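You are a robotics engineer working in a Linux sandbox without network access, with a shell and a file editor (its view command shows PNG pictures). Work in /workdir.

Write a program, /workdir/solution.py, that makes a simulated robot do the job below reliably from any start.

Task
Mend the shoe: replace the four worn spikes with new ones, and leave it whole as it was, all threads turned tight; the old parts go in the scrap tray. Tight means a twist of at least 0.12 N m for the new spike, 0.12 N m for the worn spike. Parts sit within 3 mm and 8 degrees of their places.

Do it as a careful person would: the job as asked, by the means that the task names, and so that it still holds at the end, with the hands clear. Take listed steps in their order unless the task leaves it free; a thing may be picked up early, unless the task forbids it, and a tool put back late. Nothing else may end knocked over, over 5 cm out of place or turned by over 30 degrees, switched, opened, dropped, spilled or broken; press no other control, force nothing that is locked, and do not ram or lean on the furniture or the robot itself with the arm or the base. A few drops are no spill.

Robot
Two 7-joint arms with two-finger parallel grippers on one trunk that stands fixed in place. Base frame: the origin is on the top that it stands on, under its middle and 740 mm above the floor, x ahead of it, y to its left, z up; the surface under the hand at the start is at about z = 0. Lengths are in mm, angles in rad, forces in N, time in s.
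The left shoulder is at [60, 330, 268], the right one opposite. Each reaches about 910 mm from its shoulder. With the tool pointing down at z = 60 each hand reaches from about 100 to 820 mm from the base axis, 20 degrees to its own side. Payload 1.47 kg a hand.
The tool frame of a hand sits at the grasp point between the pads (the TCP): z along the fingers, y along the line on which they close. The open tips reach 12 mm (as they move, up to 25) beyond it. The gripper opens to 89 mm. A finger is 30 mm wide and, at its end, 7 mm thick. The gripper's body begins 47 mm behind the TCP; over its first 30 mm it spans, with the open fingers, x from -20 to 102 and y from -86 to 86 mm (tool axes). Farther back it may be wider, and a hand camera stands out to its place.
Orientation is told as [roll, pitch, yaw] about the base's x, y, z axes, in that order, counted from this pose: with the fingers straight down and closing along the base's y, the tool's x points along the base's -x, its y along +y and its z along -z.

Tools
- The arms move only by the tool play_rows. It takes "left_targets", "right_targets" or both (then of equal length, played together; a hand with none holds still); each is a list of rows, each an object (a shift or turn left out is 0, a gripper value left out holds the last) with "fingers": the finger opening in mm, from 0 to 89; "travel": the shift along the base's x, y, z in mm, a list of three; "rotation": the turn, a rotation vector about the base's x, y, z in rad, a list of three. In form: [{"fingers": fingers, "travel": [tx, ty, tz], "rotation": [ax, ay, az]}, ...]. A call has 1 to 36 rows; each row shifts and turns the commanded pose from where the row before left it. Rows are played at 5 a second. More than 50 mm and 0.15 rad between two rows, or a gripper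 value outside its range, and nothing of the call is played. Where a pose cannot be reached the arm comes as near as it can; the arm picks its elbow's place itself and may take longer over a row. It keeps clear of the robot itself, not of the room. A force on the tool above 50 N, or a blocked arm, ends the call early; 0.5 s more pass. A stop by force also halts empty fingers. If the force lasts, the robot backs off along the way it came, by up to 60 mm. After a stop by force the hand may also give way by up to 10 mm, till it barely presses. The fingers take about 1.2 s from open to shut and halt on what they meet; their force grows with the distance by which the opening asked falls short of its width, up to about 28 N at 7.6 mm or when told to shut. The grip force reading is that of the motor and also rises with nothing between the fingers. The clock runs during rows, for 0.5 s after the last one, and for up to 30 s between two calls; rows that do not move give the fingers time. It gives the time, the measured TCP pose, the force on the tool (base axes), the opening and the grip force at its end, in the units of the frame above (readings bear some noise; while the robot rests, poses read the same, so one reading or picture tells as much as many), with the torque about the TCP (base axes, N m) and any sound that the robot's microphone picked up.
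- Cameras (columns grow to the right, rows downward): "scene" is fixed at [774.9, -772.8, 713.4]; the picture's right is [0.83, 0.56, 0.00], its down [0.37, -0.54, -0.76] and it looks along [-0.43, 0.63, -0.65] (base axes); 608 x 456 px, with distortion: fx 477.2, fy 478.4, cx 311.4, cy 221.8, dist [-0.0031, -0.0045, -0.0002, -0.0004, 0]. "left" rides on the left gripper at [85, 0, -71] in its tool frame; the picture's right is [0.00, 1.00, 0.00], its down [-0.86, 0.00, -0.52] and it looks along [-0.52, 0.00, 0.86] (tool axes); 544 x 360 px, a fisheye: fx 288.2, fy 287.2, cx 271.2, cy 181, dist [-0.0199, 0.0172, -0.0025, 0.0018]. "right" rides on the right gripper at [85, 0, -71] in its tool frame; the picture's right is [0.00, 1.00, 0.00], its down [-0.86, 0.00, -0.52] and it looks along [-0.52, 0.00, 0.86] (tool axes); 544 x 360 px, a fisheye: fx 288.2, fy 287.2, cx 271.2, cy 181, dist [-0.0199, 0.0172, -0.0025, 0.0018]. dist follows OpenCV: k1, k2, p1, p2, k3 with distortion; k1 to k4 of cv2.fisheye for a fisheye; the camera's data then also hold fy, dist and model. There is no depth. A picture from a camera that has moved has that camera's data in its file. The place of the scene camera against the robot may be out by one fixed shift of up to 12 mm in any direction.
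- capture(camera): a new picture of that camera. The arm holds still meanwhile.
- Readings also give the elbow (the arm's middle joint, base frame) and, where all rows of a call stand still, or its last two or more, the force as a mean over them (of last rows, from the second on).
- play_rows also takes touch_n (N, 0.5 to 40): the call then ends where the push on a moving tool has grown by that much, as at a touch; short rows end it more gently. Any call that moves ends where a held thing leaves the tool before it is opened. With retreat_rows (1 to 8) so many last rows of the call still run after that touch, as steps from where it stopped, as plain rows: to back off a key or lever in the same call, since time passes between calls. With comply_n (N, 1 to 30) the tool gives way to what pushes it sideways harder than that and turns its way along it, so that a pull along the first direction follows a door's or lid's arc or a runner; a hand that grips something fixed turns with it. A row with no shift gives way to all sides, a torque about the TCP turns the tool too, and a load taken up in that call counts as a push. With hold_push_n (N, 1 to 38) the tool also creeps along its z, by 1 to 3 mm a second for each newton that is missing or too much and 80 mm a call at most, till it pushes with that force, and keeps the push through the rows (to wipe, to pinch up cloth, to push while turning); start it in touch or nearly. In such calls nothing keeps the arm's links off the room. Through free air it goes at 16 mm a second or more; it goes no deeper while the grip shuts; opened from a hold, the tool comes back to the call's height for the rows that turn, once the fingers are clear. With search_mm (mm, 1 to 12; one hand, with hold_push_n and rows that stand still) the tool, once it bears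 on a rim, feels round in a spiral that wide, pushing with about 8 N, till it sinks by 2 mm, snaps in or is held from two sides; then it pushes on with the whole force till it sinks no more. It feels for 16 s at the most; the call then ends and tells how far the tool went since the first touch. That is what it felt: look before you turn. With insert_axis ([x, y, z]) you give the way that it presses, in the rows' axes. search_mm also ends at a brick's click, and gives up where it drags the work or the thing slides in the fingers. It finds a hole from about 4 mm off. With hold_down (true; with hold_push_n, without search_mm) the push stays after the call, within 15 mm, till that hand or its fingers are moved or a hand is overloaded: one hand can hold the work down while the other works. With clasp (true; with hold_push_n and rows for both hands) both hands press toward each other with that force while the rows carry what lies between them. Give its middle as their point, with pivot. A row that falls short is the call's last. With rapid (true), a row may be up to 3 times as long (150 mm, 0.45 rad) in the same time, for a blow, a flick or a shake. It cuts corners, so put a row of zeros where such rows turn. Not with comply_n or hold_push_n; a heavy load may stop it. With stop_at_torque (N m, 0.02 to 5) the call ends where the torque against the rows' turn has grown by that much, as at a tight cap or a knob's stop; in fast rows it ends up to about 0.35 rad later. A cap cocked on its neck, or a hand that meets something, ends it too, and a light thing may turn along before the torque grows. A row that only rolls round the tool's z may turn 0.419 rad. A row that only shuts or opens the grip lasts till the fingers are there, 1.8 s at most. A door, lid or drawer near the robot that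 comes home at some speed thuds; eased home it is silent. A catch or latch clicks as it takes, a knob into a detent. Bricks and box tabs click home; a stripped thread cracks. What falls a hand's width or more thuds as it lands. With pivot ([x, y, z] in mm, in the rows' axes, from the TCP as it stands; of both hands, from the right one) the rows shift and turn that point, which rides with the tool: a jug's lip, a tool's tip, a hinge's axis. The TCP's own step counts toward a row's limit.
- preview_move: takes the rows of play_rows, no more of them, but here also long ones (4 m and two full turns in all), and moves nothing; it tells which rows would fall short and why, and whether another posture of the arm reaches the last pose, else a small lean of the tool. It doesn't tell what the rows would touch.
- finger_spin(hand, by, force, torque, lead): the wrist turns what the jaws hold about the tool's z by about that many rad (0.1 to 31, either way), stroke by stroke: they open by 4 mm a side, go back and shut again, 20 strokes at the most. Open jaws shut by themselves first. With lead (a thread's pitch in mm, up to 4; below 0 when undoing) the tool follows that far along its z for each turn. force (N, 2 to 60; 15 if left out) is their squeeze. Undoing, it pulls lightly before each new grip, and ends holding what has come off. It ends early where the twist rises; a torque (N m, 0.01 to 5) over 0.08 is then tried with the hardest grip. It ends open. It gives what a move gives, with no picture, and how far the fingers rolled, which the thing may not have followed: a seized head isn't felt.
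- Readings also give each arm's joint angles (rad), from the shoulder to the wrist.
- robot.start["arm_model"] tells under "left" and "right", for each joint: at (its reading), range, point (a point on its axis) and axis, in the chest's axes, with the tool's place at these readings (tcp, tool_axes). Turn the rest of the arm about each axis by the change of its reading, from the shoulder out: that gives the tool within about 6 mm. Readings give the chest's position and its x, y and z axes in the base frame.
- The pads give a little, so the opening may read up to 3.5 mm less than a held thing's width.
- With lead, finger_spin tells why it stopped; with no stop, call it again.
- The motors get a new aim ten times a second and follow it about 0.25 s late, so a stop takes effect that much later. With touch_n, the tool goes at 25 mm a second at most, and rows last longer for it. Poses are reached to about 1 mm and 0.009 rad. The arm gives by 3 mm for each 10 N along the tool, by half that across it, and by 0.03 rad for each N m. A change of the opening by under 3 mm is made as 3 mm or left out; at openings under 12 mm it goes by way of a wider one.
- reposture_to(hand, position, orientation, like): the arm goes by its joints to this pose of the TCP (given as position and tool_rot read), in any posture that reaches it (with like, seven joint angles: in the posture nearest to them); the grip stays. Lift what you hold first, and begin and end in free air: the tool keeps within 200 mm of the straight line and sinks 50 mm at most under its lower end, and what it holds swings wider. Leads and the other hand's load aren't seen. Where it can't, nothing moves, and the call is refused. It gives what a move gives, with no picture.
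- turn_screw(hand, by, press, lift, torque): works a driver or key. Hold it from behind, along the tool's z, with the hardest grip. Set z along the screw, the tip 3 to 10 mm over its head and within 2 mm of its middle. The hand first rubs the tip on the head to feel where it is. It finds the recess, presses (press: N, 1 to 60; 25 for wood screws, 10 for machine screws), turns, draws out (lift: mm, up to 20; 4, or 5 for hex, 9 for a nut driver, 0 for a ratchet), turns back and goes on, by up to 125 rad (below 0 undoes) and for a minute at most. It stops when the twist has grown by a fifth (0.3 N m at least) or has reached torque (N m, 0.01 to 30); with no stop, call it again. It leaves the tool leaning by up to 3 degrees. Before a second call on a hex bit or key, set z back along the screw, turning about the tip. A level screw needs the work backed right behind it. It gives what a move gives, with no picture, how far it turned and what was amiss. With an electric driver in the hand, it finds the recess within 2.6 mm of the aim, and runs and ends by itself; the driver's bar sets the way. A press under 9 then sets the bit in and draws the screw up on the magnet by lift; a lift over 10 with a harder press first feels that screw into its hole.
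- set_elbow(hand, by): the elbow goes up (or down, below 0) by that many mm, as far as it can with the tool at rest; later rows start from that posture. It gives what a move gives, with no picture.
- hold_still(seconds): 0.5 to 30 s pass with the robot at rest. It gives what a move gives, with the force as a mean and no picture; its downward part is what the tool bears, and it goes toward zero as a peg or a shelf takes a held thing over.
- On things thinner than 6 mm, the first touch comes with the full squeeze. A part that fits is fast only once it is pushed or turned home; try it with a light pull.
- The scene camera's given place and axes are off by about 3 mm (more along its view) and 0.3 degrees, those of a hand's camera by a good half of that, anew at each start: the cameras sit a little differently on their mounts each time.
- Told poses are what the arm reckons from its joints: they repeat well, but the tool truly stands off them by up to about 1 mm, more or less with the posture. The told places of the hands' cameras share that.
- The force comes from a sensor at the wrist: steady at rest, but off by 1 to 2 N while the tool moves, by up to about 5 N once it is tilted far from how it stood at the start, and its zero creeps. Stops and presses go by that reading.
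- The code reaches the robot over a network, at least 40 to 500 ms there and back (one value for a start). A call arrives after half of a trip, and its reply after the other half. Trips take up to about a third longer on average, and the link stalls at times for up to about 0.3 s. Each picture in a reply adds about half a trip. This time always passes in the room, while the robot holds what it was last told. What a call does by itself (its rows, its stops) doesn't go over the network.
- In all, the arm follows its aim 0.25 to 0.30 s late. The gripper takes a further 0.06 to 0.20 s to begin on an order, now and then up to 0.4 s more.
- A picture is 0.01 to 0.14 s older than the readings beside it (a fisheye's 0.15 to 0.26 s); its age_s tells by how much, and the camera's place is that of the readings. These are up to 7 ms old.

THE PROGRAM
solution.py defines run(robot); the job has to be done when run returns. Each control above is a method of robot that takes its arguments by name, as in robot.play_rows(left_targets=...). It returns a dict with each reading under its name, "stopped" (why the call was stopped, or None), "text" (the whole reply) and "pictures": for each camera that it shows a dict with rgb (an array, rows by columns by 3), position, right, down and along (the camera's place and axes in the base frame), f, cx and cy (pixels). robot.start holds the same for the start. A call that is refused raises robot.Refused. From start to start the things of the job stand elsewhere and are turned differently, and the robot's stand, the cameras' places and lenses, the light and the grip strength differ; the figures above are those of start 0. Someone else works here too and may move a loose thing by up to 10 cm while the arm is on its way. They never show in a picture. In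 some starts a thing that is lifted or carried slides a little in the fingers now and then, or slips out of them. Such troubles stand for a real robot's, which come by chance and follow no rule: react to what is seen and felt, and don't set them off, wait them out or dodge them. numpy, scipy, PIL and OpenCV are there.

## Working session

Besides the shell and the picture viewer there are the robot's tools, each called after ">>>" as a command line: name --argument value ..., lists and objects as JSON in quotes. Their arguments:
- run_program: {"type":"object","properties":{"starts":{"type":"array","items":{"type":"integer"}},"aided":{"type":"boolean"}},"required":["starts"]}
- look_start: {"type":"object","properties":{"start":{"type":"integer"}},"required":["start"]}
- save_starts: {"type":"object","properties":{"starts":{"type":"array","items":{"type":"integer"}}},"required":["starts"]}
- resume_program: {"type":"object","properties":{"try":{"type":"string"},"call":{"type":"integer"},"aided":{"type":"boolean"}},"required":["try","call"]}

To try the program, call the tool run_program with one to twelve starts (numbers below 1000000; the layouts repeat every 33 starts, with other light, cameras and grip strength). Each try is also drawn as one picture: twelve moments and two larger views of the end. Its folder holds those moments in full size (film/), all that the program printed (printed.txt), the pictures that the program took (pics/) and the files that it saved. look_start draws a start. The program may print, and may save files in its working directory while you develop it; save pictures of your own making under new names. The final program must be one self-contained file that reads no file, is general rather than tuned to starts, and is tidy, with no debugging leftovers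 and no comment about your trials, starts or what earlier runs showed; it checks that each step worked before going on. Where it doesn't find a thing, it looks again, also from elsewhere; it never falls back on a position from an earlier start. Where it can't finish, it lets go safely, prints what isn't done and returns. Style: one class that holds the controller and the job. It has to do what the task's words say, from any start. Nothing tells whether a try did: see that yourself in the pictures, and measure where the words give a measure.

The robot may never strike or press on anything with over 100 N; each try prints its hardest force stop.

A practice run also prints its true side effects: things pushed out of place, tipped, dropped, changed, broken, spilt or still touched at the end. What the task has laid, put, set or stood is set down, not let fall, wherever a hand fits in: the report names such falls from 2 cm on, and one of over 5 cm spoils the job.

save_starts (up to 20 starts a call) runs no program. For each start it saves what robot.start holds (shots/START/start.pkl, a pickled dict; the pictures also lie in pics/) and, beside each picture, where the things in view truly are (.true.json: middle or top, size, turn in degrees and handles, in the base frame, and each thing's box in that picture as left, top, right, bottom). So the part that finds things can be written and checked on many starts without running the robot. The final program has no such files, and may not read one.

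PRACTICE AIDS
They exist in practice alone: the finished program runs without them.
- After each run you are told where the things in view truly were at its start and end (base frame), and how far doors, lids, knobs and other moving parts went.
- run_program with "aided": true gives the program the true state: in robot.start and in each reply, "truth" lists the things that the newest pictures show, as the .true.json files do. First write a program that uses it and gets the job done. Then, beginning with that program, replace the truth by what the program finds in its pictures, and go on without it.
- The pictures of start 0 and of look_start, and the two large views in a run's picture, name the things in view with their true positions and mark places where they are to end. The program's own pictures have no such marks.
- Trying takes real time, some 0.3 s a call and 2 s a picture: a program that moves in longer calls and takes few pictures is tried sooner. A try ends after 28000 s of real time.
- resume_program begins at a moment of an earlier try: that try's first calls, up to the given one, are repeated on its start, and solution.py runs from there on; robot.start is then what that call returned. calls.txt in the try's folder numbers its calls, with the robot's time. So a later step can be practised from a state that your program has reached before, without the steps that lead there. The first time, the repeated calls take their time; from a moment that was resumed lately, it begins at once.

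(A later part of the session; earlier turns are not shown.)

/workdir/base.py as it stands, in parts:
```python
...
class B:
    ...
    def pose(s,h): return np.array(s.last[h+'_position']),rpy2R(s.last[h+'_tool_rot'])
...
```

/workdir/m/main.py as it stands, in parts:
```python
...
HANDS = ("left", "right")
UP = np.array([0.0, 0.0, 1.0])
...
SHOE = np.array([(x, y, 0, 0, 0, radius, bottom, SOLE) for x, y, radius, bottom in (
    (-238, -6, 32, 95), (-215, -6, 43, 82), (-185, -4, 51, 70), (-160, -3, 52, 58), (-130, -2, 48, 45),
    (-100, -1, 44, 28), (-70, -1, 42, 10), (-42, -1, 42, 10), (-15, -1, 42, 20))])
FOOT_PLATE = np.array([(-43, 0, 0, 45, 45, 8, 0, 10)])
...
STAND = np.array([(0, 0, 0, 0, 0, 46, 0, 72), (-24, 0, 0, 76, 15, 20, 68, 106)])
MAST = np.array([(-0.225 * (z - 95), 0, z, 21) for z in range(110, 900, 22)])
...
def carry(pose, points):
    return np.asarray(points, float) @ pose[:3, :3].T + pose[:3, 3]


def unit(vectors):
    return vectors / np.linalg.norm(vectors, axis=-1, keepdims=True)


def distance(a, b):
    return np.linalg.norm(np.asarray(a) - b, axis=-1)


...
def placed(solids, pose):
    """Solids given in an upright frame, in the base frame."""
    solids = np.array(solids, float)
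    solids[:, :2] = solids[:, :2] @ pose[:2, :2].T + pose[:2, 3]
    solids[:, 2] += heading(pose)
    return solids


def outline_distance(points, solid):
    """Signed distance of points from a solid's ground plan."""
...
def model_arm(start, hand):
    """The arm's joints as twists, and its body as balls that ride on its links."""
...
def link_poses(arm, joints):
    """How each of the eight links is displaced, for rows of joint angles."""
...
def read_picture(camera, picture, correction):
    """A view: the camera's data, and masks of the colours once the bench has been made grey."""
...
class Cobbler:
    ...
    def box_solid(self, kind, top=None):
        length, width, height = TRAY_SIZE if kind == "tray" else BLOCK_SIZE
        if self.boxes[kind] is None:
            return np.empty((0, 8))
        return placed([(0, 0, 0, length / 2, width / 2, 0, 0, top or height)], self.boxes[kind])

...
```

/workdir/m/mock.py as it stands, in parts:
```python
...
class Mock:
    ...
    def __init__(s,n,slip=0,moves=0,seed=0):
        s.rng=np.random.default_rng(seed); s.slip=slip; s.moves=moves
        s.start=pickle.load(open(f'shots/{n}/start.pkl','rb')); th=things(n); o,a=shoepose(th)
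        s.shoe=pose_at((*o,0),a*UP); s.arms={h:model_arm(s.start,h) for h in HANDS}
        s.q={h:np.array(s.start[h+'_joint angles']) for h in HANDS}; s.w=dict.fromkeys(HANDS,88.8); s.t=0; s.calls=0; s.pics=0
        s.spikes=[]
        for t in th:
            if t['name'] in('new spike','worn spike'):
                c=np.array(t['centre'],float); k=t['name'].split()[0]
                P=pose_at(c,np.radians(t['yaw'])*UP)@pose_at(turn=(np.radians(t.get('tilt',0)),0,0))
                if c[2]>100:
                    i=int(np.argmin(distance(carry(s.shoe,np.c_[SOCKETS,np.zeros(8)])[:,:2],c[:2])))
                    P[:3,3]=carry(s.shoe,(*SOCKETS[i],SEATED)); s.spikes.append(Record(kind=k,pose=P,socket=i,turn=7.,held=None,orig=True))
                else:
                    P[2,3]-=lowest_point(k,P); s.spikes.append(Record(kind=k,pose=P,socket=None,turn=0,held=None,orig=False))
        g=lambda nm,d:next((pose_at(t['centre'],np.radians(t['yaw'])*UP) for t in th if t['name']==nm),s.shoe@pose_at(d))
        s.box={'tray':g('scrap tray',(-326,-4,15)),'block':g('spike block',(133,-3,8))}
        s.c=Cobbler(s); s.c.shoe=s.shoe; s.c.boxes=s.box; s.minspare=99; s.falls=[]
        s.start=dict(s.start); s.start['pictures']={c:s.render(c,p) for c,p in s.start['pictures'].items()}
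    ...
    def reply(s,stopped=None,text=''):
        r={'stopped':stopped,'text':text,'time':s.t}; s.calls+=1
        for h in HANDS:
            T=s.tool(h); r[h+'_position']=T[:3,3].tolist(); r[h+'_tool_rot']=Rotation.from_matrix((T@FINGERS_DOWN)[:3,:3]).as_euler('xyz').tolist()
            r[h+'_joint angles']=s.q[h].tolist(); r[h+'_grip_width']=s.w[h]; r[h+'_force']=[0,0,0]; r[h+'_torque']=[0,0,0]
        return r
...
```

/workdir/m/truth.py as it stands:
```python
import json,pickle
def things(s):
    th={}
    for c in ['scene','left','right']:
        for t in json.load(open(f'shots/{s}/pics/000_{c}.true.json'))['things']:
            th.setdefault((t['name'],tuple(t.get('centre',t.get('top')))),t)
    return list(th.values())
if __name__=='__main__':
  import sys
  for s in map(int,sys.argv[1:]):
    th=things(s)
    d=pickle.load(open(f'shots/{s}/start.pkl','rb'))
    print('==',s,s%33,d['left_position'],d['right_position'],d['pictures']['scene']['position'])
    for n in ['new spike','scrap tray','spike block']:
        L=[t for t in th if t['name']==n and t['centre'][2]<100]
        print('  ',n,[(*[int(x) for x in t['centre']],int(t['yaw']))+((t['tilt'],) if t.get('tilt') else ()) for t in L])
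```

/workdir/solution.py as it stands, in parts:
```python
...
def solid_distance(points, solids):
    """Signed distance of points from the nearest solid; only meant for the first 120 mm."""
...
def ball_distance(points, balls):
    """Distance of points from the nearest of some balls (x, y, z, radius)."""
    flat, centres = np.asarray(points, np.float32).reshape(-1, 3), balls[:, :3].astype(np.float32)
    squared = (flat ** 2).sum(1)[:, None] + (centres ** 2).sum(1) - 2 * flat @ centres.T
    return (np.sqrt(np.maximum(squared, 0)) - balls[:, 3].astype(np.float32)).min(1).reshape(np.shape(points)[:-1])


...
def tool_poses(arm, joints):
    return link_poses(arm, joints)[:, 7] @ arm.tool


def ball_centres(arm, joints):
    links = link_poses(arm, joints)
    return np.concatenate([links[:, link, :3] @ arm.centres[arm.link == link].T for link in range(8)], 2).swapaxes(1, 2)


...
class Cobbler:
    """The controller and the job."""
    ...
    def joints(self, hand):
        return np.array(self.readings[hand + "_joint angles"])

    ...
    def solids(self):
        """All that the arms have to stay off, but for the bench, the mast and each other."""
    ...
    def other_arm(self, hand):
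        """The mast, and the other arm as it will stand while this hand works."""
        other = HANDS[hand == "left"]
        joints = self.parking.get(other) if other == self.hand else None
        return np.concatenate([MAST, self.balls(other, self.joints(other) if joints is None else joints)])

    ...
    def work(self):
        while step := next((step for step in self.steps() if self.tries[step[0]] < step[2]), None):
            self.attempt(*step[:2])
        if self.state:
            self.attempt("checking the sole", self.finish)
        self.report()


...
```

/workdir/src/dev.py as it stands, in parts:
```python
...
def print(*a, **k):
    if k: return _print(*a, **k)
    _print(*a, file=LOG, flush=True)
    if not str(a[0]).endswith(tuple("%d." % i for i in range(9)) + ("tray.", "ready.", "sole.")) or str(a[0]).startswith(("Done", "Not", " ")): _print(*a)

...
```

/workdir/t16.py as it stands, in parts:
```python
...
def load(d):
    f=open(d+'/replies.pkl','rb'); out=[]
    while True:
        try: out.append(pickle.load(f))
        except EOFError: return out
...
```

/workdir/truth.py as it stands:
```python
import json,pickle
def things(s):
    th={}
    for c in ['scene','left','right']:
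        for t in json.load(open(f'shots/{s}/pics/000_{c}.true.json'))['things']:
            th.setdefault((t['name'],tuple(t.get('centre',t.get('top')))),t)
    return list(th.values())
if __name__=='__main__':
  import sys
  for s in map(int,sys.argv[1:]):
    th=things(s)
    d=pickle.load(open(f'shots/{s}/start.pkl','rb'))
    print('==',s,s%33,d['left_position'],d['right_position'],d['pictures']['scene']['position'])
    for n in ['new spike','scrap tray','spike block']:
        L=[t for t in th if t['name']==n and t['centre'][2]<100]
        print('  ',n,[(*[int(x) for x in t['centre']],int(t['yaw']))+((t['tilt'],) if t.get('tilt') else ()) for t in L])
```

```bash
cd /workdir; grep -h "feel_toward" runs/014_start*/log.txt | sed -E 's/\[\{.*//; s/ [lr] [0-9]+x.*\} t / t /; s/r \[[^]]*\]//; s/\["stopped in row ([0-9]+).*/STOP \1/' | awk '{print}' | cut -c1-130 | sort -k2,2 | awk 'NR%3==0' | head -40; grep -n "tray (" runs/014_start1/log.txt | sed -E 's/shoe.*tray/tray/; s/block.*//' | uniq -f1 | tail -12; grep -o '"scrap tray"[^}]*' -r runs/014_start1/*.json 2>/dev/null | head -3; ls runs/014_start1
```

```text
161 fetch>pick_up>feel_toward t 283.7 p [374.3, 26.9, 29.7]  F [-0.2, -0.1, -0.2] Tz -0.01 w 35.6  
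238 fetch>pick_up>feel_toward t 413.3 p [435.7, -493.5, 29.0]  F [0.1, -0.1, -0.1] Tz -0.02 w 36.0  
275 fetch>pick_up>feel_toward t 460.1 p [595.4, -506.1, 30.2]  F [0.1, -0.6, 0.3] Tz 0.0 w 36.0  
359 fetch>pick_up>feel_toward t 589.2 p [-246.6, 14.2, 33.5]  F [0.3, 0.1, 0.3] Tz 0.0 w 36.0  
395 fetch>pick_up>feel_toward t 644.4 p [-249.2, 16.9, 30.0]  F [0.6, 0.0, 0.3] Tz -0.01 w 36.0  
64 fetch>pick_up>feel_toward t 102.3 p [376.3, 220.2, 31.6]  F [0.3, 0.2, 0.1] Tz 0.0 w 36.0  
81 fetch>pick_up>feel_toward t 126.4 p [440.9, 61.1, 30.3]  F [0.3, 0.2, 0.1] Tz 0.0 w 36.5  
192 insert>start_thread>feel_toward t 331.6 p [311.5, -144.5, 167.1]  F [0.8, 0.1, 0.6] Tz -0.01 w 24.4  STOP 9
284 insert>start_thread>feel_toward t 473.9 p [232.2, -150.1, 167.0]  F [0.5, -0.3, 0.5] Tz 0.0 w 24.8  STOP 9
424 insert>start_thread>feel_toward t 688.9 p [397.1, 347.2, 166.6]  F [1.0, -0.1, 0.8] Tz 0.01 w 24.0  STOP 9
89 insert>start_thread>feel_toward t 136.9 p [227.2, 165.7, 167.4]  F [0.3, 0.0, 0.6] Tz 0.0 w 24.7  STOP 8
167 scrap>put_down>feel_toward t 288.7 p [139.9, -82.4, 35.1]  F [0.1, 0.4, 0.5] Tz 0.0 w 23.9  STOP 11
250 scrap>put_down>feel_toward t 428.9 p [187.2, -39.6, 32.9]  F [0.0, -1.0, 0.0] Tz 0.02 w 24.8  STOP 12
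335 scrap>put_down>feel_toward t 568.4 p [135.2, -49.1, 37.6]  F [0.2, -1.1, 0.4] Tz -0.01 w 23.9  STOP 8
52 scrap>put_down>feel_toward t 87.6 p [501.7, 449.9, 34.0]  F [-0.2, 0.0, 0.7] Tz 0.0 w 24.0  STOP 11
341 set_aside>put_down>feel_toward t 562.0 p [-236.3, 22.2, 33.3]  F [0.5, 0.3, 0.4] Tz -0.01 w 24.5  STOP 11
401 set_aside>put_down>feel_toward t 653.2 p [-248.4, 9.4, 29.4]  F [0.3, 0.2, 0.5] Tz 0.0 w 24.7  STOP 12
180 tighten>straddle>feel_toward t 317.6 p [382.0, -214.5, 162.2]  F [-0.4, -0.1, -0.2] Tz 0.0 w 36.0  STOP 12
257 tighten>straddle>feel_toward t 446.5 p [302.9, -221.1, 162.2]  F [-0.2, -0.2, 0.7] Tz -0.02 w 36.0  STOP 11
331 tighten>straddle>feel_toward t 570.1 p [290.6, -168.5, 162.2]  F [-0.1, -0.2, -0.1] Tz -0.01 w 35.6  STOP 12
87 tighten>straddle>feel_toward t 157.6 p [470.5, -338.9, 162.6]  F [-0.4, 0.6, -0.3] Tz -0.01 w 36.0  STOP 12
99 tighten>straddle>feel_toward t 156.5 p [226.1, 166.7, 162.4]  F [0.0, 0.5, 0.8] Tz 0.0 w 35.5  STOP 12
145 unscrew>straddle>feel_toward t 254.2 p [311.0, -145.4, 163.3]  F [-0.1, 0.9, 0.4] Tz -0.01 w 35.6  STOP 11
207 unscrew>straddle>feel_toward t 323.6 p [344.0, 333.9, 162.3]  F [-0.2, -0.1, 0.6] Tz 0.01 w 35.5  STOP 12
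277 unscrew>straddle>feel_toward t 482.1 p [289.8, -168.6, 162.3]  F [-0.8, 0.0, 0.8] Tz -0.01 w 35.6  STOP 12
314 unscrew>straddle>feel_toward t 535.3 p [218.9, -98.3, 162.7]  F [0.2, -1.4, 1.0] Tz -0.01 w 36.0  STOP 12
14:   tray (array([177.84, -60.54]), 2) 
67:   tray (array([174.06, -64.06]), 3) 
74:   tray (array([174.54, -64.02]), 3) 
219:   tray (array([173.52, -63.51]), 3) 
226:   tray (array([173.73, -62.92]), 3) 
328:   tray (array([170.89, -66.27]), 3) 
411:   tray (array([171.4 , -63.78]), 3) 
442:   tray (array([172.99, -66.09]), 3) 
447:   tray (array([171.63, -65.09]), 3) 
503:   tray (array([136.9 , -65.78]), 95) 
calls.txt
film
film.png
log.txt
pics
printed.txt
replies.pkl
solution.py
```

```bash
cd /workdir; cat > t19.py <<'EOF'
import pickle
from main import *
np.set_printoptions(precision=2,suppress=True,linewidth=200)
D=pickle.load(open('D.pkl','rb')); st=pickle.load(open('shots/0/start.pkl','rb')); arms={h:model_arm(st,h) for h in HANDS}
def pts(h,q):
    arm=arms[h]; L=link_poses(arm,q[None]); return np.einsum('jab,jb->ja',L[0,:7,:3,:3],arm.points)+L[0,:7,:3,3]-arm.shoulder
def sw(h,q):
    p=pts(h,q); w=unit(p[5]); e=p[3]-(p[3]@w)*w; u=unit(UP-w[2]*w); return np.degrees(np.arctan2(np.cross(u,e)@w,u@e))
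for x in sorted(D,key=lambda x:x.like[1])[:36]:
    print(x.name[-10:],x.h[0],'mv %3.0f'%x.move,'sw %4.0f->%4.0f from %4.0f'%(sw(x.h,x.like),sw(x.h,x.q),sw(x.h,x.q0)),'e',pts(x.h,x.q)[3].round(),x.like,'d',x.q-x.like if x.move>30 else '')
EOF
python t19.py
```

```text
tart20 338 l mv   8 sw  102-> 100 from   92 e [-205.  214.  -26.] [ 0.97 -1.72  1.34  2.47  1.08  1.77  1.79] d 
tart20 416 l mv 208 sw  139->  93 from   85 e [-88. 252. 132.] [ 0.79 -1.72  0.52  1.93  0.37  1.39  1.79] d [ 0.59  0.5   0.31 -0.   -0.73 -0.    0.6 ]
tart20 330 l mv   5 sw   95->  96 from   93 e [-195.  222.  -35.] [ 1.03 -1.67  1.6   2.36  0.8   1.79  1.7 ] d 
tart20 328 l mv   9 sw   91->  93 from   70 e [-167.  246.    9.] [ 1.15 -1.57  1.25  2.69  0.93  1.7   1.53] d 
tart20 339 l mv   3 sw   85->  86 from  100 e [-244.  167.   33.] [ 0.78 -1.47  1.43  2.61  1.74  1.47  1.81] d 
tart20 415 l mv  54 sw   98->  85 from   69 e [-230.  157.  104.] [ 0.67 -1.46  1.06  2.08  0.82  1.36  1.92] d [ 0.09  0.17  0.06  0.02 -0.17 -0.12  0.12]
tart20 351 l mv  13 sw   86->  83 from   86 e [-274.   91.   72.] [ 0.49 -1.4   1.35  2.12  1.31  1.66  2.53] d 
tart20 316 l mv  13 sw   93->  90 from   76 e [  44. -279.   94.] [-1.62 -1.4   0.85  2.33  0.91  1.93  2.14] d 
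tart20 345 l mv   6 sw   85->  86 from   85 e [-276.   92.   63.] [ 0.5  -1.38  1.34  2.11  1.29  1.66  2.54] d 
tart20 308 l mv   9 sw   80->  77 from   37 e [ 175. -229.   74.] [-2.04 -1.35  1.54  2.02  1.01  1.55  1.72] d 
tart20 322 l mv 197 sw  117->  72 from   43 e [-124.  174.  208.] [ 0.43 -1.34  0.55  1.88  0.21  2.36 -0.26] d [ 0.66  0.4   0.05  0.03 -0.1  -0.11  0.7 ]
tart20 364 l mv   5 sw   76->  77 from   76 e [-159.  245.   59.] [ 1.18 -1.34  1.65  2.76  1.96  0.82  2.42] d 
tart20 363 l mv  10 sw   78->  76 from   73 e [-240.  155.   82.] [ 0.75 -1.34  1.48  2.41  1.62  1.11  2.37] d 
tart20 326 l mv  13 sw   72->  70 from   72 e [-113.  252.  111.] [ 1.3  -1.31  1.1   2.82  0.74  1.47 -1.53] d 
tart20 355 l mv   3 sw   74->  74 from   70 e [-261.  105.   98.] [ 0.57 -1.25  1.5   2.22  1.27  1.44  2.  ] d 
tart20 353 l mv  18 sw   74->  70 from   83 e [-242.  117.  127.] [ 0.64 -1.21  1.38  2.22  1.17  1.5  -0.03] d 
tart20 407 l mv   3 sw   69->  69 from   65 e [-255.  103.  114.] [ 0.57 -1.17  1.54  2.22  1.23  1.35  2.05] d 
tart20 370 l mv  15 sw   67->  64 from   77 e [-206.  168.  133.] [ 0.88 -1.16  1.5   2.54  1.59  0.89  1.92] d 
tart20 371 l mv  10 sw   67->  64 from   64 e [-235.  106.  149.] [ 0.62 -1.09  1.45  2.17  1.11  1.4   1.08] d 
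tart20 373 l mv  17 sw   63->  60 from   64 e [-231.  106.  155.] [ 0.64 -1.07  1.55  2.28  1.17  1.27 -1.32] d 
tart20 405 l mv   4 sw   65->  65 from   50 e [-240.  101.  144.] [ 0.6  -1.06  1.48  2.15  1.09  1.37  1.61] d 
tart20 381 l mv   9 sw   60->  58 from   59 e [-243.   80.  152.] [ 0.53 -1.04  1.66  2.08  0.95  1.27 -1.4 ] d 
tart20 389 l mv  10 sw   60->  62 from   52 e [-228.  109.  157.] [ 0.66 -0.99  1.47  2.21  1.04  1.31  0.59] d 
tart20 391 l mv  10 sw   57->  55 from   62 e [-205.  133.  170.] [ 0.79 -0.98  1.57  2.4   1.18  0.98 -0.17] d 
start22 20 r mv 148 sw -135->-106 from  -12 e [ 129. -124.  238.] [ 1.76 -0.94  0.19  1.5  -0.04  1.13 -2.36] d [ 0.68  0.12  0.05 -0.05 -0.72  0.21  0.4 ]
tart20 387 l mv  17 sw   56->  52 from   56 e [-211.   85.  192.] [ 0.6  -0.93  1.5   2.21  1.    1.26 -2.06] d 
_start22 2 l mv   6 sw   90->  88 from  -59 e [-102.  171.  221.] [ 1.07 -0.91  0.24  1.71 -0.24  1.99 -2.49] d 
start20 85 l mv   3 sw   10->  11 from   -1 e [-168.  102.  224.] [ 0.6  -0.89  0.14  2.74  0.11  1.29 -0.65] d 
start0 353 r mv  17 sw  -81-> -77 from  -26 e [ -71. -188.  219.] [ 1.36 -0.89  0.89  1.49 -0.01  2.08  0.42] d 
start0 197 r mv   2 sw  -37-> -37 from  -21 e [-183.   86.  218.] [-0.29 -0.89  0.57  2.64  0.45  1.33  0.5 ] d 
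start20 27 l mv   4 sw   -3->  -2 from   -1 e [-132.  141.  227.] [ 0.83 -0.88 -0.04  2.74 -0.03  1.28 -1.28] d 
start1 177 l mv   1 sw   93->  93 from   31 e [ -1. 209. 212.] [ 1.76 -0.88  0.87  1.23  0.    2.2  -1.19] d 
tart20 399 l mv   3 sw   51->  51 from   55 e [-231.   37.  184.] [ 0.39 -0.88  1.68  2.16  1.09  1.29  0.46] d 
3_start0 8 r mv  10 sw  -52-> -49 from  -22 e [-96. 174. 221.] [-0.91 -0.87  0.82  2.3   0.6   1.53  1.77] d 
tart20 419 l mv   8 sw   24->  21 from   93 e [-115.  150.  230.] [ 0.93 -0.87  0.18  2.2  -0.3   1.26  1.67] d 
start0 354 r mv   9 sw  -76-> -78 from  -77 e [ -72. -208.  201.] [ 1.47 -0.87  1.15  1.34  0.    2.2   0.41] d 
```

```bash
cd /workdir; cat >> t19.py <<'EOF'
print('----')
S=np.array([abs(sw(x.h,x.like)) for x in D]); M=np.array([x.move for x in D])
for a,b in ((0,20),(20,40),(40,60),(60,75),(75,85),(85,95),(95,180)):
    m=(S>=a)&(S<b); print(a,b,m.sum(),np.sort(M[m])[::-1][:8].round())
for x in D:
    if x.move>22: p=pts(x.h,x.like); print(x.name[-10:],x.h[0],'mv %3.0f'%x.move,'sw %4.0f->%4.0f from %4.0f'%(sw(x.h,x.like),sw(x.h,x.q),sw(x.h,x.q0)),'wrist elev %.0f'%np.degrees(np.arcsin(unit(p[5])[2])),x.like,x.q)
EOF
python t19.py | sed -n '/----/,$p'
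```

```text
----
0 20 127 [39. 12. 12. 10.  9.  9.  8.  8.]
20 40 38 [14. 12. 11. 11. 11. 10. 10.  9.]
40 60 28 [19. 17. 13. 13. 12. 11. 11. 10.]
60 75 23 [18. 17. 15. 15. 13. 13. 10. 10.]
75 85 12 [109.  76.  67.  17.  15.  10.  10.   9.]
85 95 11 [107.  23.  13.  13.   9.   8.   6.   6.]
95 180 5 [208. 197. 148.  54.   8.]
3_start0 3 l mv  23 sw  -89-> -95 from   43 wrist elev 84 [-1.39 -0.79 -0.16  1.51  0.22  2.14 -2.73] [-1.28 -0.81 -0.17  1.52  0.17  2.12 -2.66]
4_start1 3 l mv  67 sw   75->  56 from   41 wrist elev 52 [ 1.77 -0.79  1.01  1.34  0.    2.2  -2.23] [ 1.95 -0.58  1.11  1.33 -0.15  2.22 -2.01]
start1 405 l mv 107 sw   90->  56 from    5 wrist elev 72 [-0.84 -0.85  0.44  1.54  1.46  1.7   0.17] [-0.3  -0.68  0.43  1.57  1.04  1.34  0.27]
_start20 7 r mv  39 sw    1->   0 from    0 wrist elev 51 [ 1.02 -0.03 -0.59  1.37  0.    1.8  -2.33] [ 0.5  -0.02 -0.07  1.37  0.01  1.8  -2.35]
tart20 322 l mv 197 sw  117->  72 from   43 wrist elev 55 [ 0.43 -1.34  0.55  1.88  0.21  2.36 -0.26] [ 1.09 -0.94  0.6   1.91  0.1   2.25  0.44]
tart20 415 l mv  54 sw   98->  85 from   69 wrist elev 29 [ 0.67 -1.46  1.06  2.08  0.82  1.36  1.92] [ 0.77 -1.29  1.12  2.09  0.65  1.24  2.04]
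tart20 416 l mv 208 sw  139->  93 from   85 wrist elev 41 [ 0.79 -1.72  0.52  1.93  0.37  1.39  1.79] [ 1.38 -1.23  0.84  1.93 -0.36  1.38  2.39]
_start22 3 l mv 109 sw   83->  48 from   88 wrist elev 48 [ 1.03 -0.85  1.07  1.2   0.    2.2  -2.49] [ 1.24 -0.5   1.38  1.19 -0.31  2.25 -2.14]
start22 11 r mv  76 sw  -77-> -56 from  -57 wrist elev 47 [ 1.32 -0.87  1.07  1.4   0.    2.2  -2.4 ] [ 1.48 -0.63  1.2   1.4  -0.15  2.22 -2.15]
start22 20 r mv 148 sw -135->-106 from  -12 wrist elev 78 [ 1.76 -0.94  0.19  1.5  -0.04  1.13 -2.36] [ 2.44 -0.82  0.23  1.46 -0.77  1.33 -1.97]
```

```bash
cd /workdir; cat replay.py | head -40; grep -n REFUSED runs/014_start*/log.txt | cut -c1-120
```

```text
"""Load the replies of a run."""
import pickle,glob
def load(n):
    f=open(glob.glob('runs/%03d_*'%n)[0]+'/replies.pkl','rb'); out=[]
    while True:
        try: out.append(pickle.load(f))
        except EOFError: return out
class Refused(Exception): pass
class Replay:
    Refused=Refused
    def __init__(s,n,stop=None): s.R=load(n); s.start=s.R[0]; s.n=0; s.stop=stop
    def __getattr__(s,name):
        def call(**kw):
            s.n+=1
            if s.n==s.stop or s.n>=len(s.R): raise SystemExit
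            r=s.R[s.n]
            if r[0]=='refused': raise Refused(r[1])
            assert r[0]==name,(s.n,r[0],name)
            return r[2]
        return call
runs/014_start1/log.txt:83:58 go>travel>swing reposture_to REFUSED it found no way there; nothing moved
runs/014_start1/log.txt:468:352 go>travel>swing reposture_to REFUSED it found no way there; nothing moved
runs/014_start20/log.txt:474:347 go>travel>swing reposture_to REFUSED it found no way there; nothing moved
```

```bash
cd /workdir; cat > t21.py <<'EOF'
import sys,pickle,types,io,contextlib,numpy as np
np.set_printoptions(precision=2,suppress=True,linewidth=200)
d=sys.argv[1]; src=open(d+'/solution.py').read().split('# ---- development wrapper')[0]
M=types.ModuleType('m'); exec(src,M.__dict__); M.time=types.SimpleNamespace(sleep=lambda s:None)
f=open(d+'/replies.pkl','rb'); R=[]
while True:
    try: R.append(pickle.load(f))
    except EOFError: break
class Refused(Exception): pass
class Rp:
    Refused=Refused; start=R[0]; n=0
    def __getattr__(s,name):
        def call(**kw):
            s.n+=1; r=R[s.n]
            if r[0]=='refused':
                h=kw['hand']; a=c.joints(h); b=np.array(kw['like']); arm=c.arms[h]; Q=np.linspace(a,b,9)
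                print(s.n,h,'from',a,'\n like',b,'pos',np.array(kw['position']),'rot',np.array(kw['orientation']),'other',c.joints(M.HANDS[h=='left']),file=sys.stderr)
                C=M.ball_centres(arm,Q); o=c.other_arm(h); m=arm.link>=2
                print('  tcp',M.tool_poses(arm,Q)[:,:3,3].round().tolist(),'\n  solids',(M.solid_distance(C,c.solids())-arm.radius)[:,m].min(1),'\n  mast',(M.ball_distance(C,M.MAST)-arm.radius)[:,m].min(1),'\n  other',(M.ball_distance(C,o[len(M.MAST):])-arm.radius)[:,m].min(1),file=sys.stderr)
                raise Refused(r[1])
            assert r[0]==name,(s.n,r[0],name)
            return r[2]
        return call
c=M.Cobbler(Rp())
with contextlib.redirect_stdout(io.StringIO()): c.work()
EOF
(OMP_NUM_THREADS=1 python t21.py runs/014_start1 2>&1 | tail -20) & (OMP_NUM_THREADS=1 python t21.py runs/014_start20 2>&1 | tail) ; wait
```

```text
58 left from [ 1.24  0.59  0.15  1.42 -0.22  1.23 -0.08] 
 like [ 1.26  0.74  0.1   1.38 -0.29  1.04 -1.4 ] pos [ 247.61 -285.8    88.31] rot [-0.   -0.17  0.26] other [-2.4   0.43  1.    1.31  0.07  1.36  2.41]
  tcp [[216.0, -254.0, 158.0], [221.0, -258.0, 149.0], [225.0, -263.0, 141.0], [229.0, -267.0, 132.0], [233.0, -271.0, 123.0], [237.0, -275.0, 115.0], [240.0, -279.0, 106.0], [244.0, -282.0, 97.0], [248.0, -286.0, 88.0]] 
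  solids [37.67 40.56 43.95 48.59 51.78 50.04 44.77 35.06 24.75] 
  mast [159.7  157.77 155.97 154.3  152.47 150.62 148.91 147.33 145.9 ] 
  other [42.35 36.04 32.38 31.8  34.46 35.75 30.08 24.79 23.7 ]
352 left from [ 1.76 -0.89  0.86  1.23  0.    2.2  -1.19] 
 like [ 1.37 -0.53  0.31  1.27 -0.14  1.72 -0.46] pos [  4.22  40.25 704.42] rot [-0.58  0.46  0.91] other [-2.18  0.45  0.64  1.28  0.05  1.4   1.56]
  tcp [[-198.0, 407.0, 587.0], [-198.0, 358.0, 610.0], [-191.0, 307.0, 632.0], [-176.0, 257.0, 651.0], [-154.0, 207.0, 667.0], [-124.0, 159.0, 681.0], [-88.0, 115.0, 692.0], [-45.0, 75.0, 700.0], [4.0, 40.0, 704.0]] 
  solids [68. 68. 68. 68. 68. 68. 68. 68. 68.] 
  mast [272.16 268.54 258.73 206.04 153.65 102.83  72.68  37.12  58.6 ] 
  other [567.63 564.12 560.57 556.98 553.37 541.41 498.78 462.47 435.3 ]
347 left from [ 0.5  -1.4   1.34  2.11  1.3   1.68  2.54] 
 like [ 0.93 -1.4   1.34  2.84  1.9   1.39  1.66] pos [-194.67   42.53  119.  ] rot [ 0.   -0.6  -2.62] other [ 0.13 -0.12  0.26  1.25  0.    2.01 -2.36]
  tcp [[-257.0, 2.0, 140.0], [-258.0, 10.0, 134.0], [-256.0, 16.0, 130.0], [-253.0, 22.0, 126.0], [-247.0, 28.0, 123.0], [-238.0, 32.0, 121.0], [-226.0, 36.0, 120.0], [-212.0, 40.0, 119.0], [-195.0, 43.0, 119.0]] 
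  solids [60.52 68.   68.   68.   68.   67.36 58.42 49.68 38.82] 
  mast [99.38 95.75 83.19 67.25 53.09 42.67 38.3  39.91 42.31] 
  other [279.46 282.43 281.19 279.27 276.53 273.58 270.59 267.87 265.87]
```

```bash
cd /workdir; cat > t22.py <<'EOF'
import sys,pickle
from main import *
np.set_printoptions(precision=1,suppress=True,linewidth=200)
def load(d):
    f=open(d+'/replies.pkl','rb'); out=[]
    while True:
        try: out.append(pickle.load(f))
        except EOFError: return out
E=[]
for d in sys.argv[1:]:
    R=load(d); last=R[0]; arms={h:model_arm(R[0],h) for h in HANDS}
    for k,r in enumerate(R[1:],1):
        if r[0]=='capture': continue
        ref=r[0]=='refused'
        if ref and len(r)<3: continue
        kw=r[2] if ref else r[1]; h=kw.get('hand') or ('left' if 'left_targets' in kw else 'right'); o=HANDS[h=='left']; arm=arms[h]
        a=np.array(last[h+'_joint angles']); b=np.array(kw['like'] if ref else r[2][h+'_joint angles'])
        C=ball_centres(arm,np.linspace(a,b,12) if r[0]!='play_rows' else b[None]); m=arm.link>=2
        O=np.c_[ball_centres(arms[o],np.array([last[o+'_joint angles']]))[0],arms[o].radius]
        own=np.c_[C[0],arm.radius][arm.link==0]
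        f=lambda x,m=m:(lambda y:(y.min(),arm.link[m][y.min(0).argmin()],arm.radius[m][y.min(0).argmin()]))((x-arm.radius)[:,m])
        E.append((d[-9:]+' %d'%k,r[0],f(ball_distance(C,MAST)),f(solid_distance(C,STAND)),f(ball_distance(C,O)),f(ball_distance(C,own),arm.link>=5), 'reach' in (r[2]['text'] if not ref else '')))
        if not ref: last=r[2]
for kind in('reposture_to','play_rows','refused'):
    for i,nm in enumerate(('mast','stand','other','own')):
        s=sorted([e for e in E if e[1]==kind],key=lambda e:e[2+i][0])[:6]
        print(kind,nm,['%s: %.0f L%d r%d%s'%(e[0],*e[2+i],'!' if e[-1] else '') for e in s])
EOF
OMP_NUM_THREADS=1 python t22.py runs/013_start0 runs/014_start*
```

```text
reposture_to mast ['4_start20 322: 12 L7 r17', '14_start0 353: 29 L7 r21', '4_start22 11: 30 L7 r17', '14_start0 3: 31 L7 r17', '14_start1 3: 31 L7 r17', '14_start1 14: 42 L7 r17']
reposture_to stand ['14_start1 46: 24 L7 r17', '14_start1 54: 24 L7 r17', '4_start20 370: 33 L7 r17', '4_start20 364: 35 L7 r17', '14_start0 302: 39 L7 r17', '14_start1 332: 39 L7 r9']
reposture_to other ['14_start1 57: 39 L7 r13', '14_start1 45: 39 L7 r21', '14_start1 368: 40 L6 r43', '14_start1 360: 40 L6 r43', '14_start1 62: 42 L7 r21', '14_start1 172: 43 L7 r17']
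reposture_to own ['4_start20 326: 112 L7 r17', '4_start20 328: 112 L7 r17', '4_start20 370: 119 L5 r42', '4_start20 364: 120 L5 r42', '14_start1 348: 135 L7 r17', '14_start1 350: 135 L7 r17']
play_rows mast ['4_start20 344: 48 L6 r46', '4_start20 404: 58 L5 r42', '4_start20 343: 60 L6 r46', '14_start1 52: 63 L7 r17', '4_start20 340: 64 L6 r46', '4_start20 341: 67 L6 r46']
play_rows stand ['14_start1 51: 12 L7 r17', '14_start1 334: 15 L7 r17', '14_start1 335: 15 L7 r17', '14_start1 336: 15 L7 r17', '14_start1 49: 15 L7 r17', '14_start1 50: 15 L7 r17']
play_rows other ['14_start1 364: 37 L6 r46', '14_start1 365: 37 L6 r46', '14_start1 366: 40 L6 r43', '14_start1 361: 40 L6 r43', '14_start1 363: 40 L6 r46', '14_start1 59: 42 L7 r21']
play_rows own ['4_start20 335: 90 L7 r17', '4_start20 334: 91 L7 r17', '4_start20 333: 104 L7 r17', '4_start20 369: 119 L5 r42', '4_start20 103: 120 L7 r21', '4_start20 95: 120 L7 r21']
refused mast []
refused stand []
refused other []
refused own []
```

```bash
cd /workdir; cat > t23.py <<'EOF'
from mock import *
ims=[]
for n in (7,13,22,26,25,31):
    m=Mock(n); c=m.c; c.readings=m.reply(); im=np.full((520,520,3),255,np.uint8); S=1.15
    inv=np.linalg.inv(m.shoe)
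    g=np.stack(np.meshgrid(np.arange(520),np.arange(520)),-1); P=carry(m.shoe,np.dstack([(g[...,0]-260)/S+40,-(g[...,1]-260)/S,0*g[...,0]]))
    for sol,col in ((placed(FOOT_PLATE,m.shoe),(80,80,80)),(c.box_solid('block'),(90,140,190)),(c.box_solid('tray'),(60,60,220)),(STAND,(150,100,100)),([(*a.shoulder[:2],0,0,0,64,0,14) for a in m.arms.values()],(200,200,200))):
        for s in sol: im[outline_distance(P,s)<0]=col
    d=np.min([outline_distance(P,s) for s in placed(SHOE,m.shoe)],0); im[np.abs(d)<1]=0
    for x in m.spikes:
        if x.socket is None: im[distance(P[...,:2],x.pose[:2,3])<12.3]=(0,120,255)
    cv2.putText(im,str(n),(5,20),0,.7,(0,0,0),2); cv2.rectangle(im,(0,0),(519,519),(0,0,0)); ims.append(im)
    print(n,[t for t in things(n) if t['name']=='spike block'][:1], [t for t in things(n) if t.get('tilt',0)>5])
cv2.imwrite('v/a.png',np.vstack([np.hstack(ims[:3]),np.hstack(ims[3:])]))
EOF
OMP_NUM_THREADS=1 python t23.py
```

```text
7 [{'name': 'spike block', 'centre': [146.0, -38.0, 8.0], 'size': [120.0, 110.0, 16.0], 'yaw': 130.0, 'tilt': 0, 'foot_top_z': [0.0, 16.0], 'box': [301, 179, 346, 222]}] [{'name': 'new spike', 'centre': [221.0, -63.0, 11.0], 'size': [25.0, 25.0, 14.0], 'yaw': -108.0, 'tilt': 51, 'foot_top_z': [-7.0, 29.0], 'box': [332, 215, 344, 227]}]
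13 [{'name': 'spike block', 'centre': [314.0, 85.0, 8.0], 'size': [120.0, 110.0, 16.0], 'yaw': -88.0, 'tilt': 0, 'foot_top_z': [0.0, 16.0], 'box': [231, 177, 273, 222]}] []
22 [] [{'name': 'new spike', 'centre': [272.0, -314.0, 11.0], 'size': [25.0, 25.0, 14.0], 'yaw': -50.0, 'tilt': 51, 'foot_top_z': [-5.0, 28.0], 'box': [346, 129, 358, 135]}]
26 [{'name': 'spike block', 'centre': [190.0, -305.0, 8.0], 'size': [120.0, 110.0, 16.0], 'yaw': -90.0, 'tilt': 0, 'foot_top_z': [0.0, 16.0], 'box': [226, 140, 274, 189]}] []
25 [] []
31 [{'name': 'spike block', 'centre': [244.0, -18.0, 8.0], 'size': [120.0, 110.0, 16.0], 'yaw': 113.0, 'tilt': 0, 'foot_top_z': [0.0, 16.0], 'box': [406, 307, 496, 368]}] []
```

View /workdir/v/a.png

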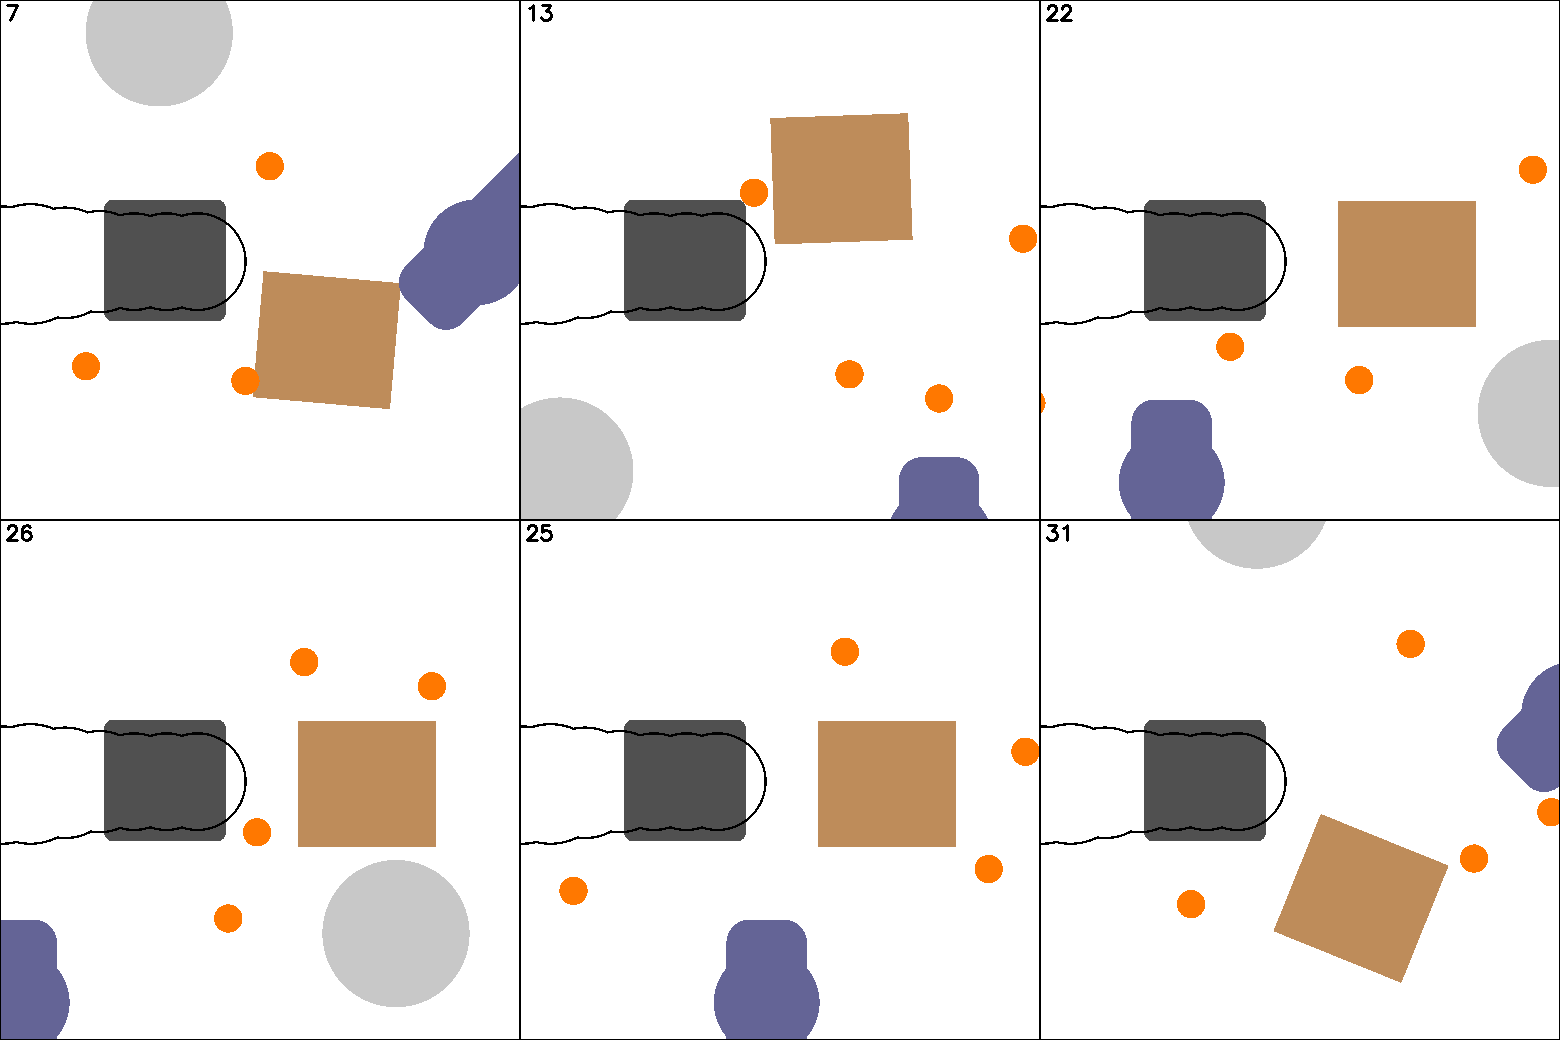

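```bash
cd /workdir; sed -n 499,503p runs/014_start1/log.txt | cut -c1-250; ls runs/014_start1/pics | tail -22 | tr '\n' ' '; cat > t24.py <<'EOF'
import sys,pickle
from main import *
def load(d):
    f=open(d+'/replies.pkl','rb'); out=[]
    while True:
        try: out.append(pickle.load(f))
        except EOFError: return out
R=load(sys.argv[1]); ims=[]
for k in map(int,sys.argv[3:]):
    (cam,p),=R[k][2]['pictures'].items(); v=read_picture(cam,p,np.eye(4)); a=p['rgb'][...,::-1].copy(); b=a//3
    for kind,col in (('tray',(0,0,255)),('worn',(0,255,255)),('new',(0,128,255))):
        if kind in sys.argv[2] or sys.argv[2]=='all': b[v.masks[kind]]=col
    ims.append(cv2.resize(np.hstack([a,b]),(1088,360)))
cv2.imwrite('v/a.png',np.vstack(ims))
EOF
python t24.py runs/014_start1 all $(sed -n 502p runs/014_start1/log.txt | cut -d' ' -f1) 341
```

```text
368 go>travel>swing l   t 615.7 p [267.8, -185.5, 293.2] r [-0.22, 0.092, 1.299] F [0.1, 0.5, 0.7] Tz 0.0 w 24.4 q [1.241, 0.103, -0.007, 1.791, -0.147, 1.049, -0.538] 
369 go>travel>swing l   t 617.0 p [218.8, -97.4, 225.3] r [-0.002, 0.0, 1.311] F [-0.4, 0.4, 0.4] Tz 0.0 w 24.4 q [1.208, -0.04, 0.007, 2.096, -0.002, 1.086, -0.616] 
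370 insert>move l 3x{'travel': [0.04, -0.23, -14.16]}  t 618.2 p [219.1, -98.5, 182.5] r [-0.002, 0.0, 1.309] F [0.1, 0.9, 0.6] Tz 0.01 w 24.4  
371 look_in_hand>look>capture capture left
   shoe [ 399.07 -268.44] -44.93 nnnnnnnn 105 tray (array([136.9 , -65.78]), 95) block [ 493.69 -365.72] new [[222.0, -86.0, 146.0]] worn [] scr 4
397_scene.json 397_scene.png 398_left.json 398_left.png 399_scene.json 399_scene.png 402_left.json 402_left.png 405_left.json 405_left.png 410_left.json 410_left.png 414_left.json 414_left.png 446_left.json 446_left.png 448_left.json 448_left.png 452_scene.json 452_scene.png 453_left.json 453_left.png 
```

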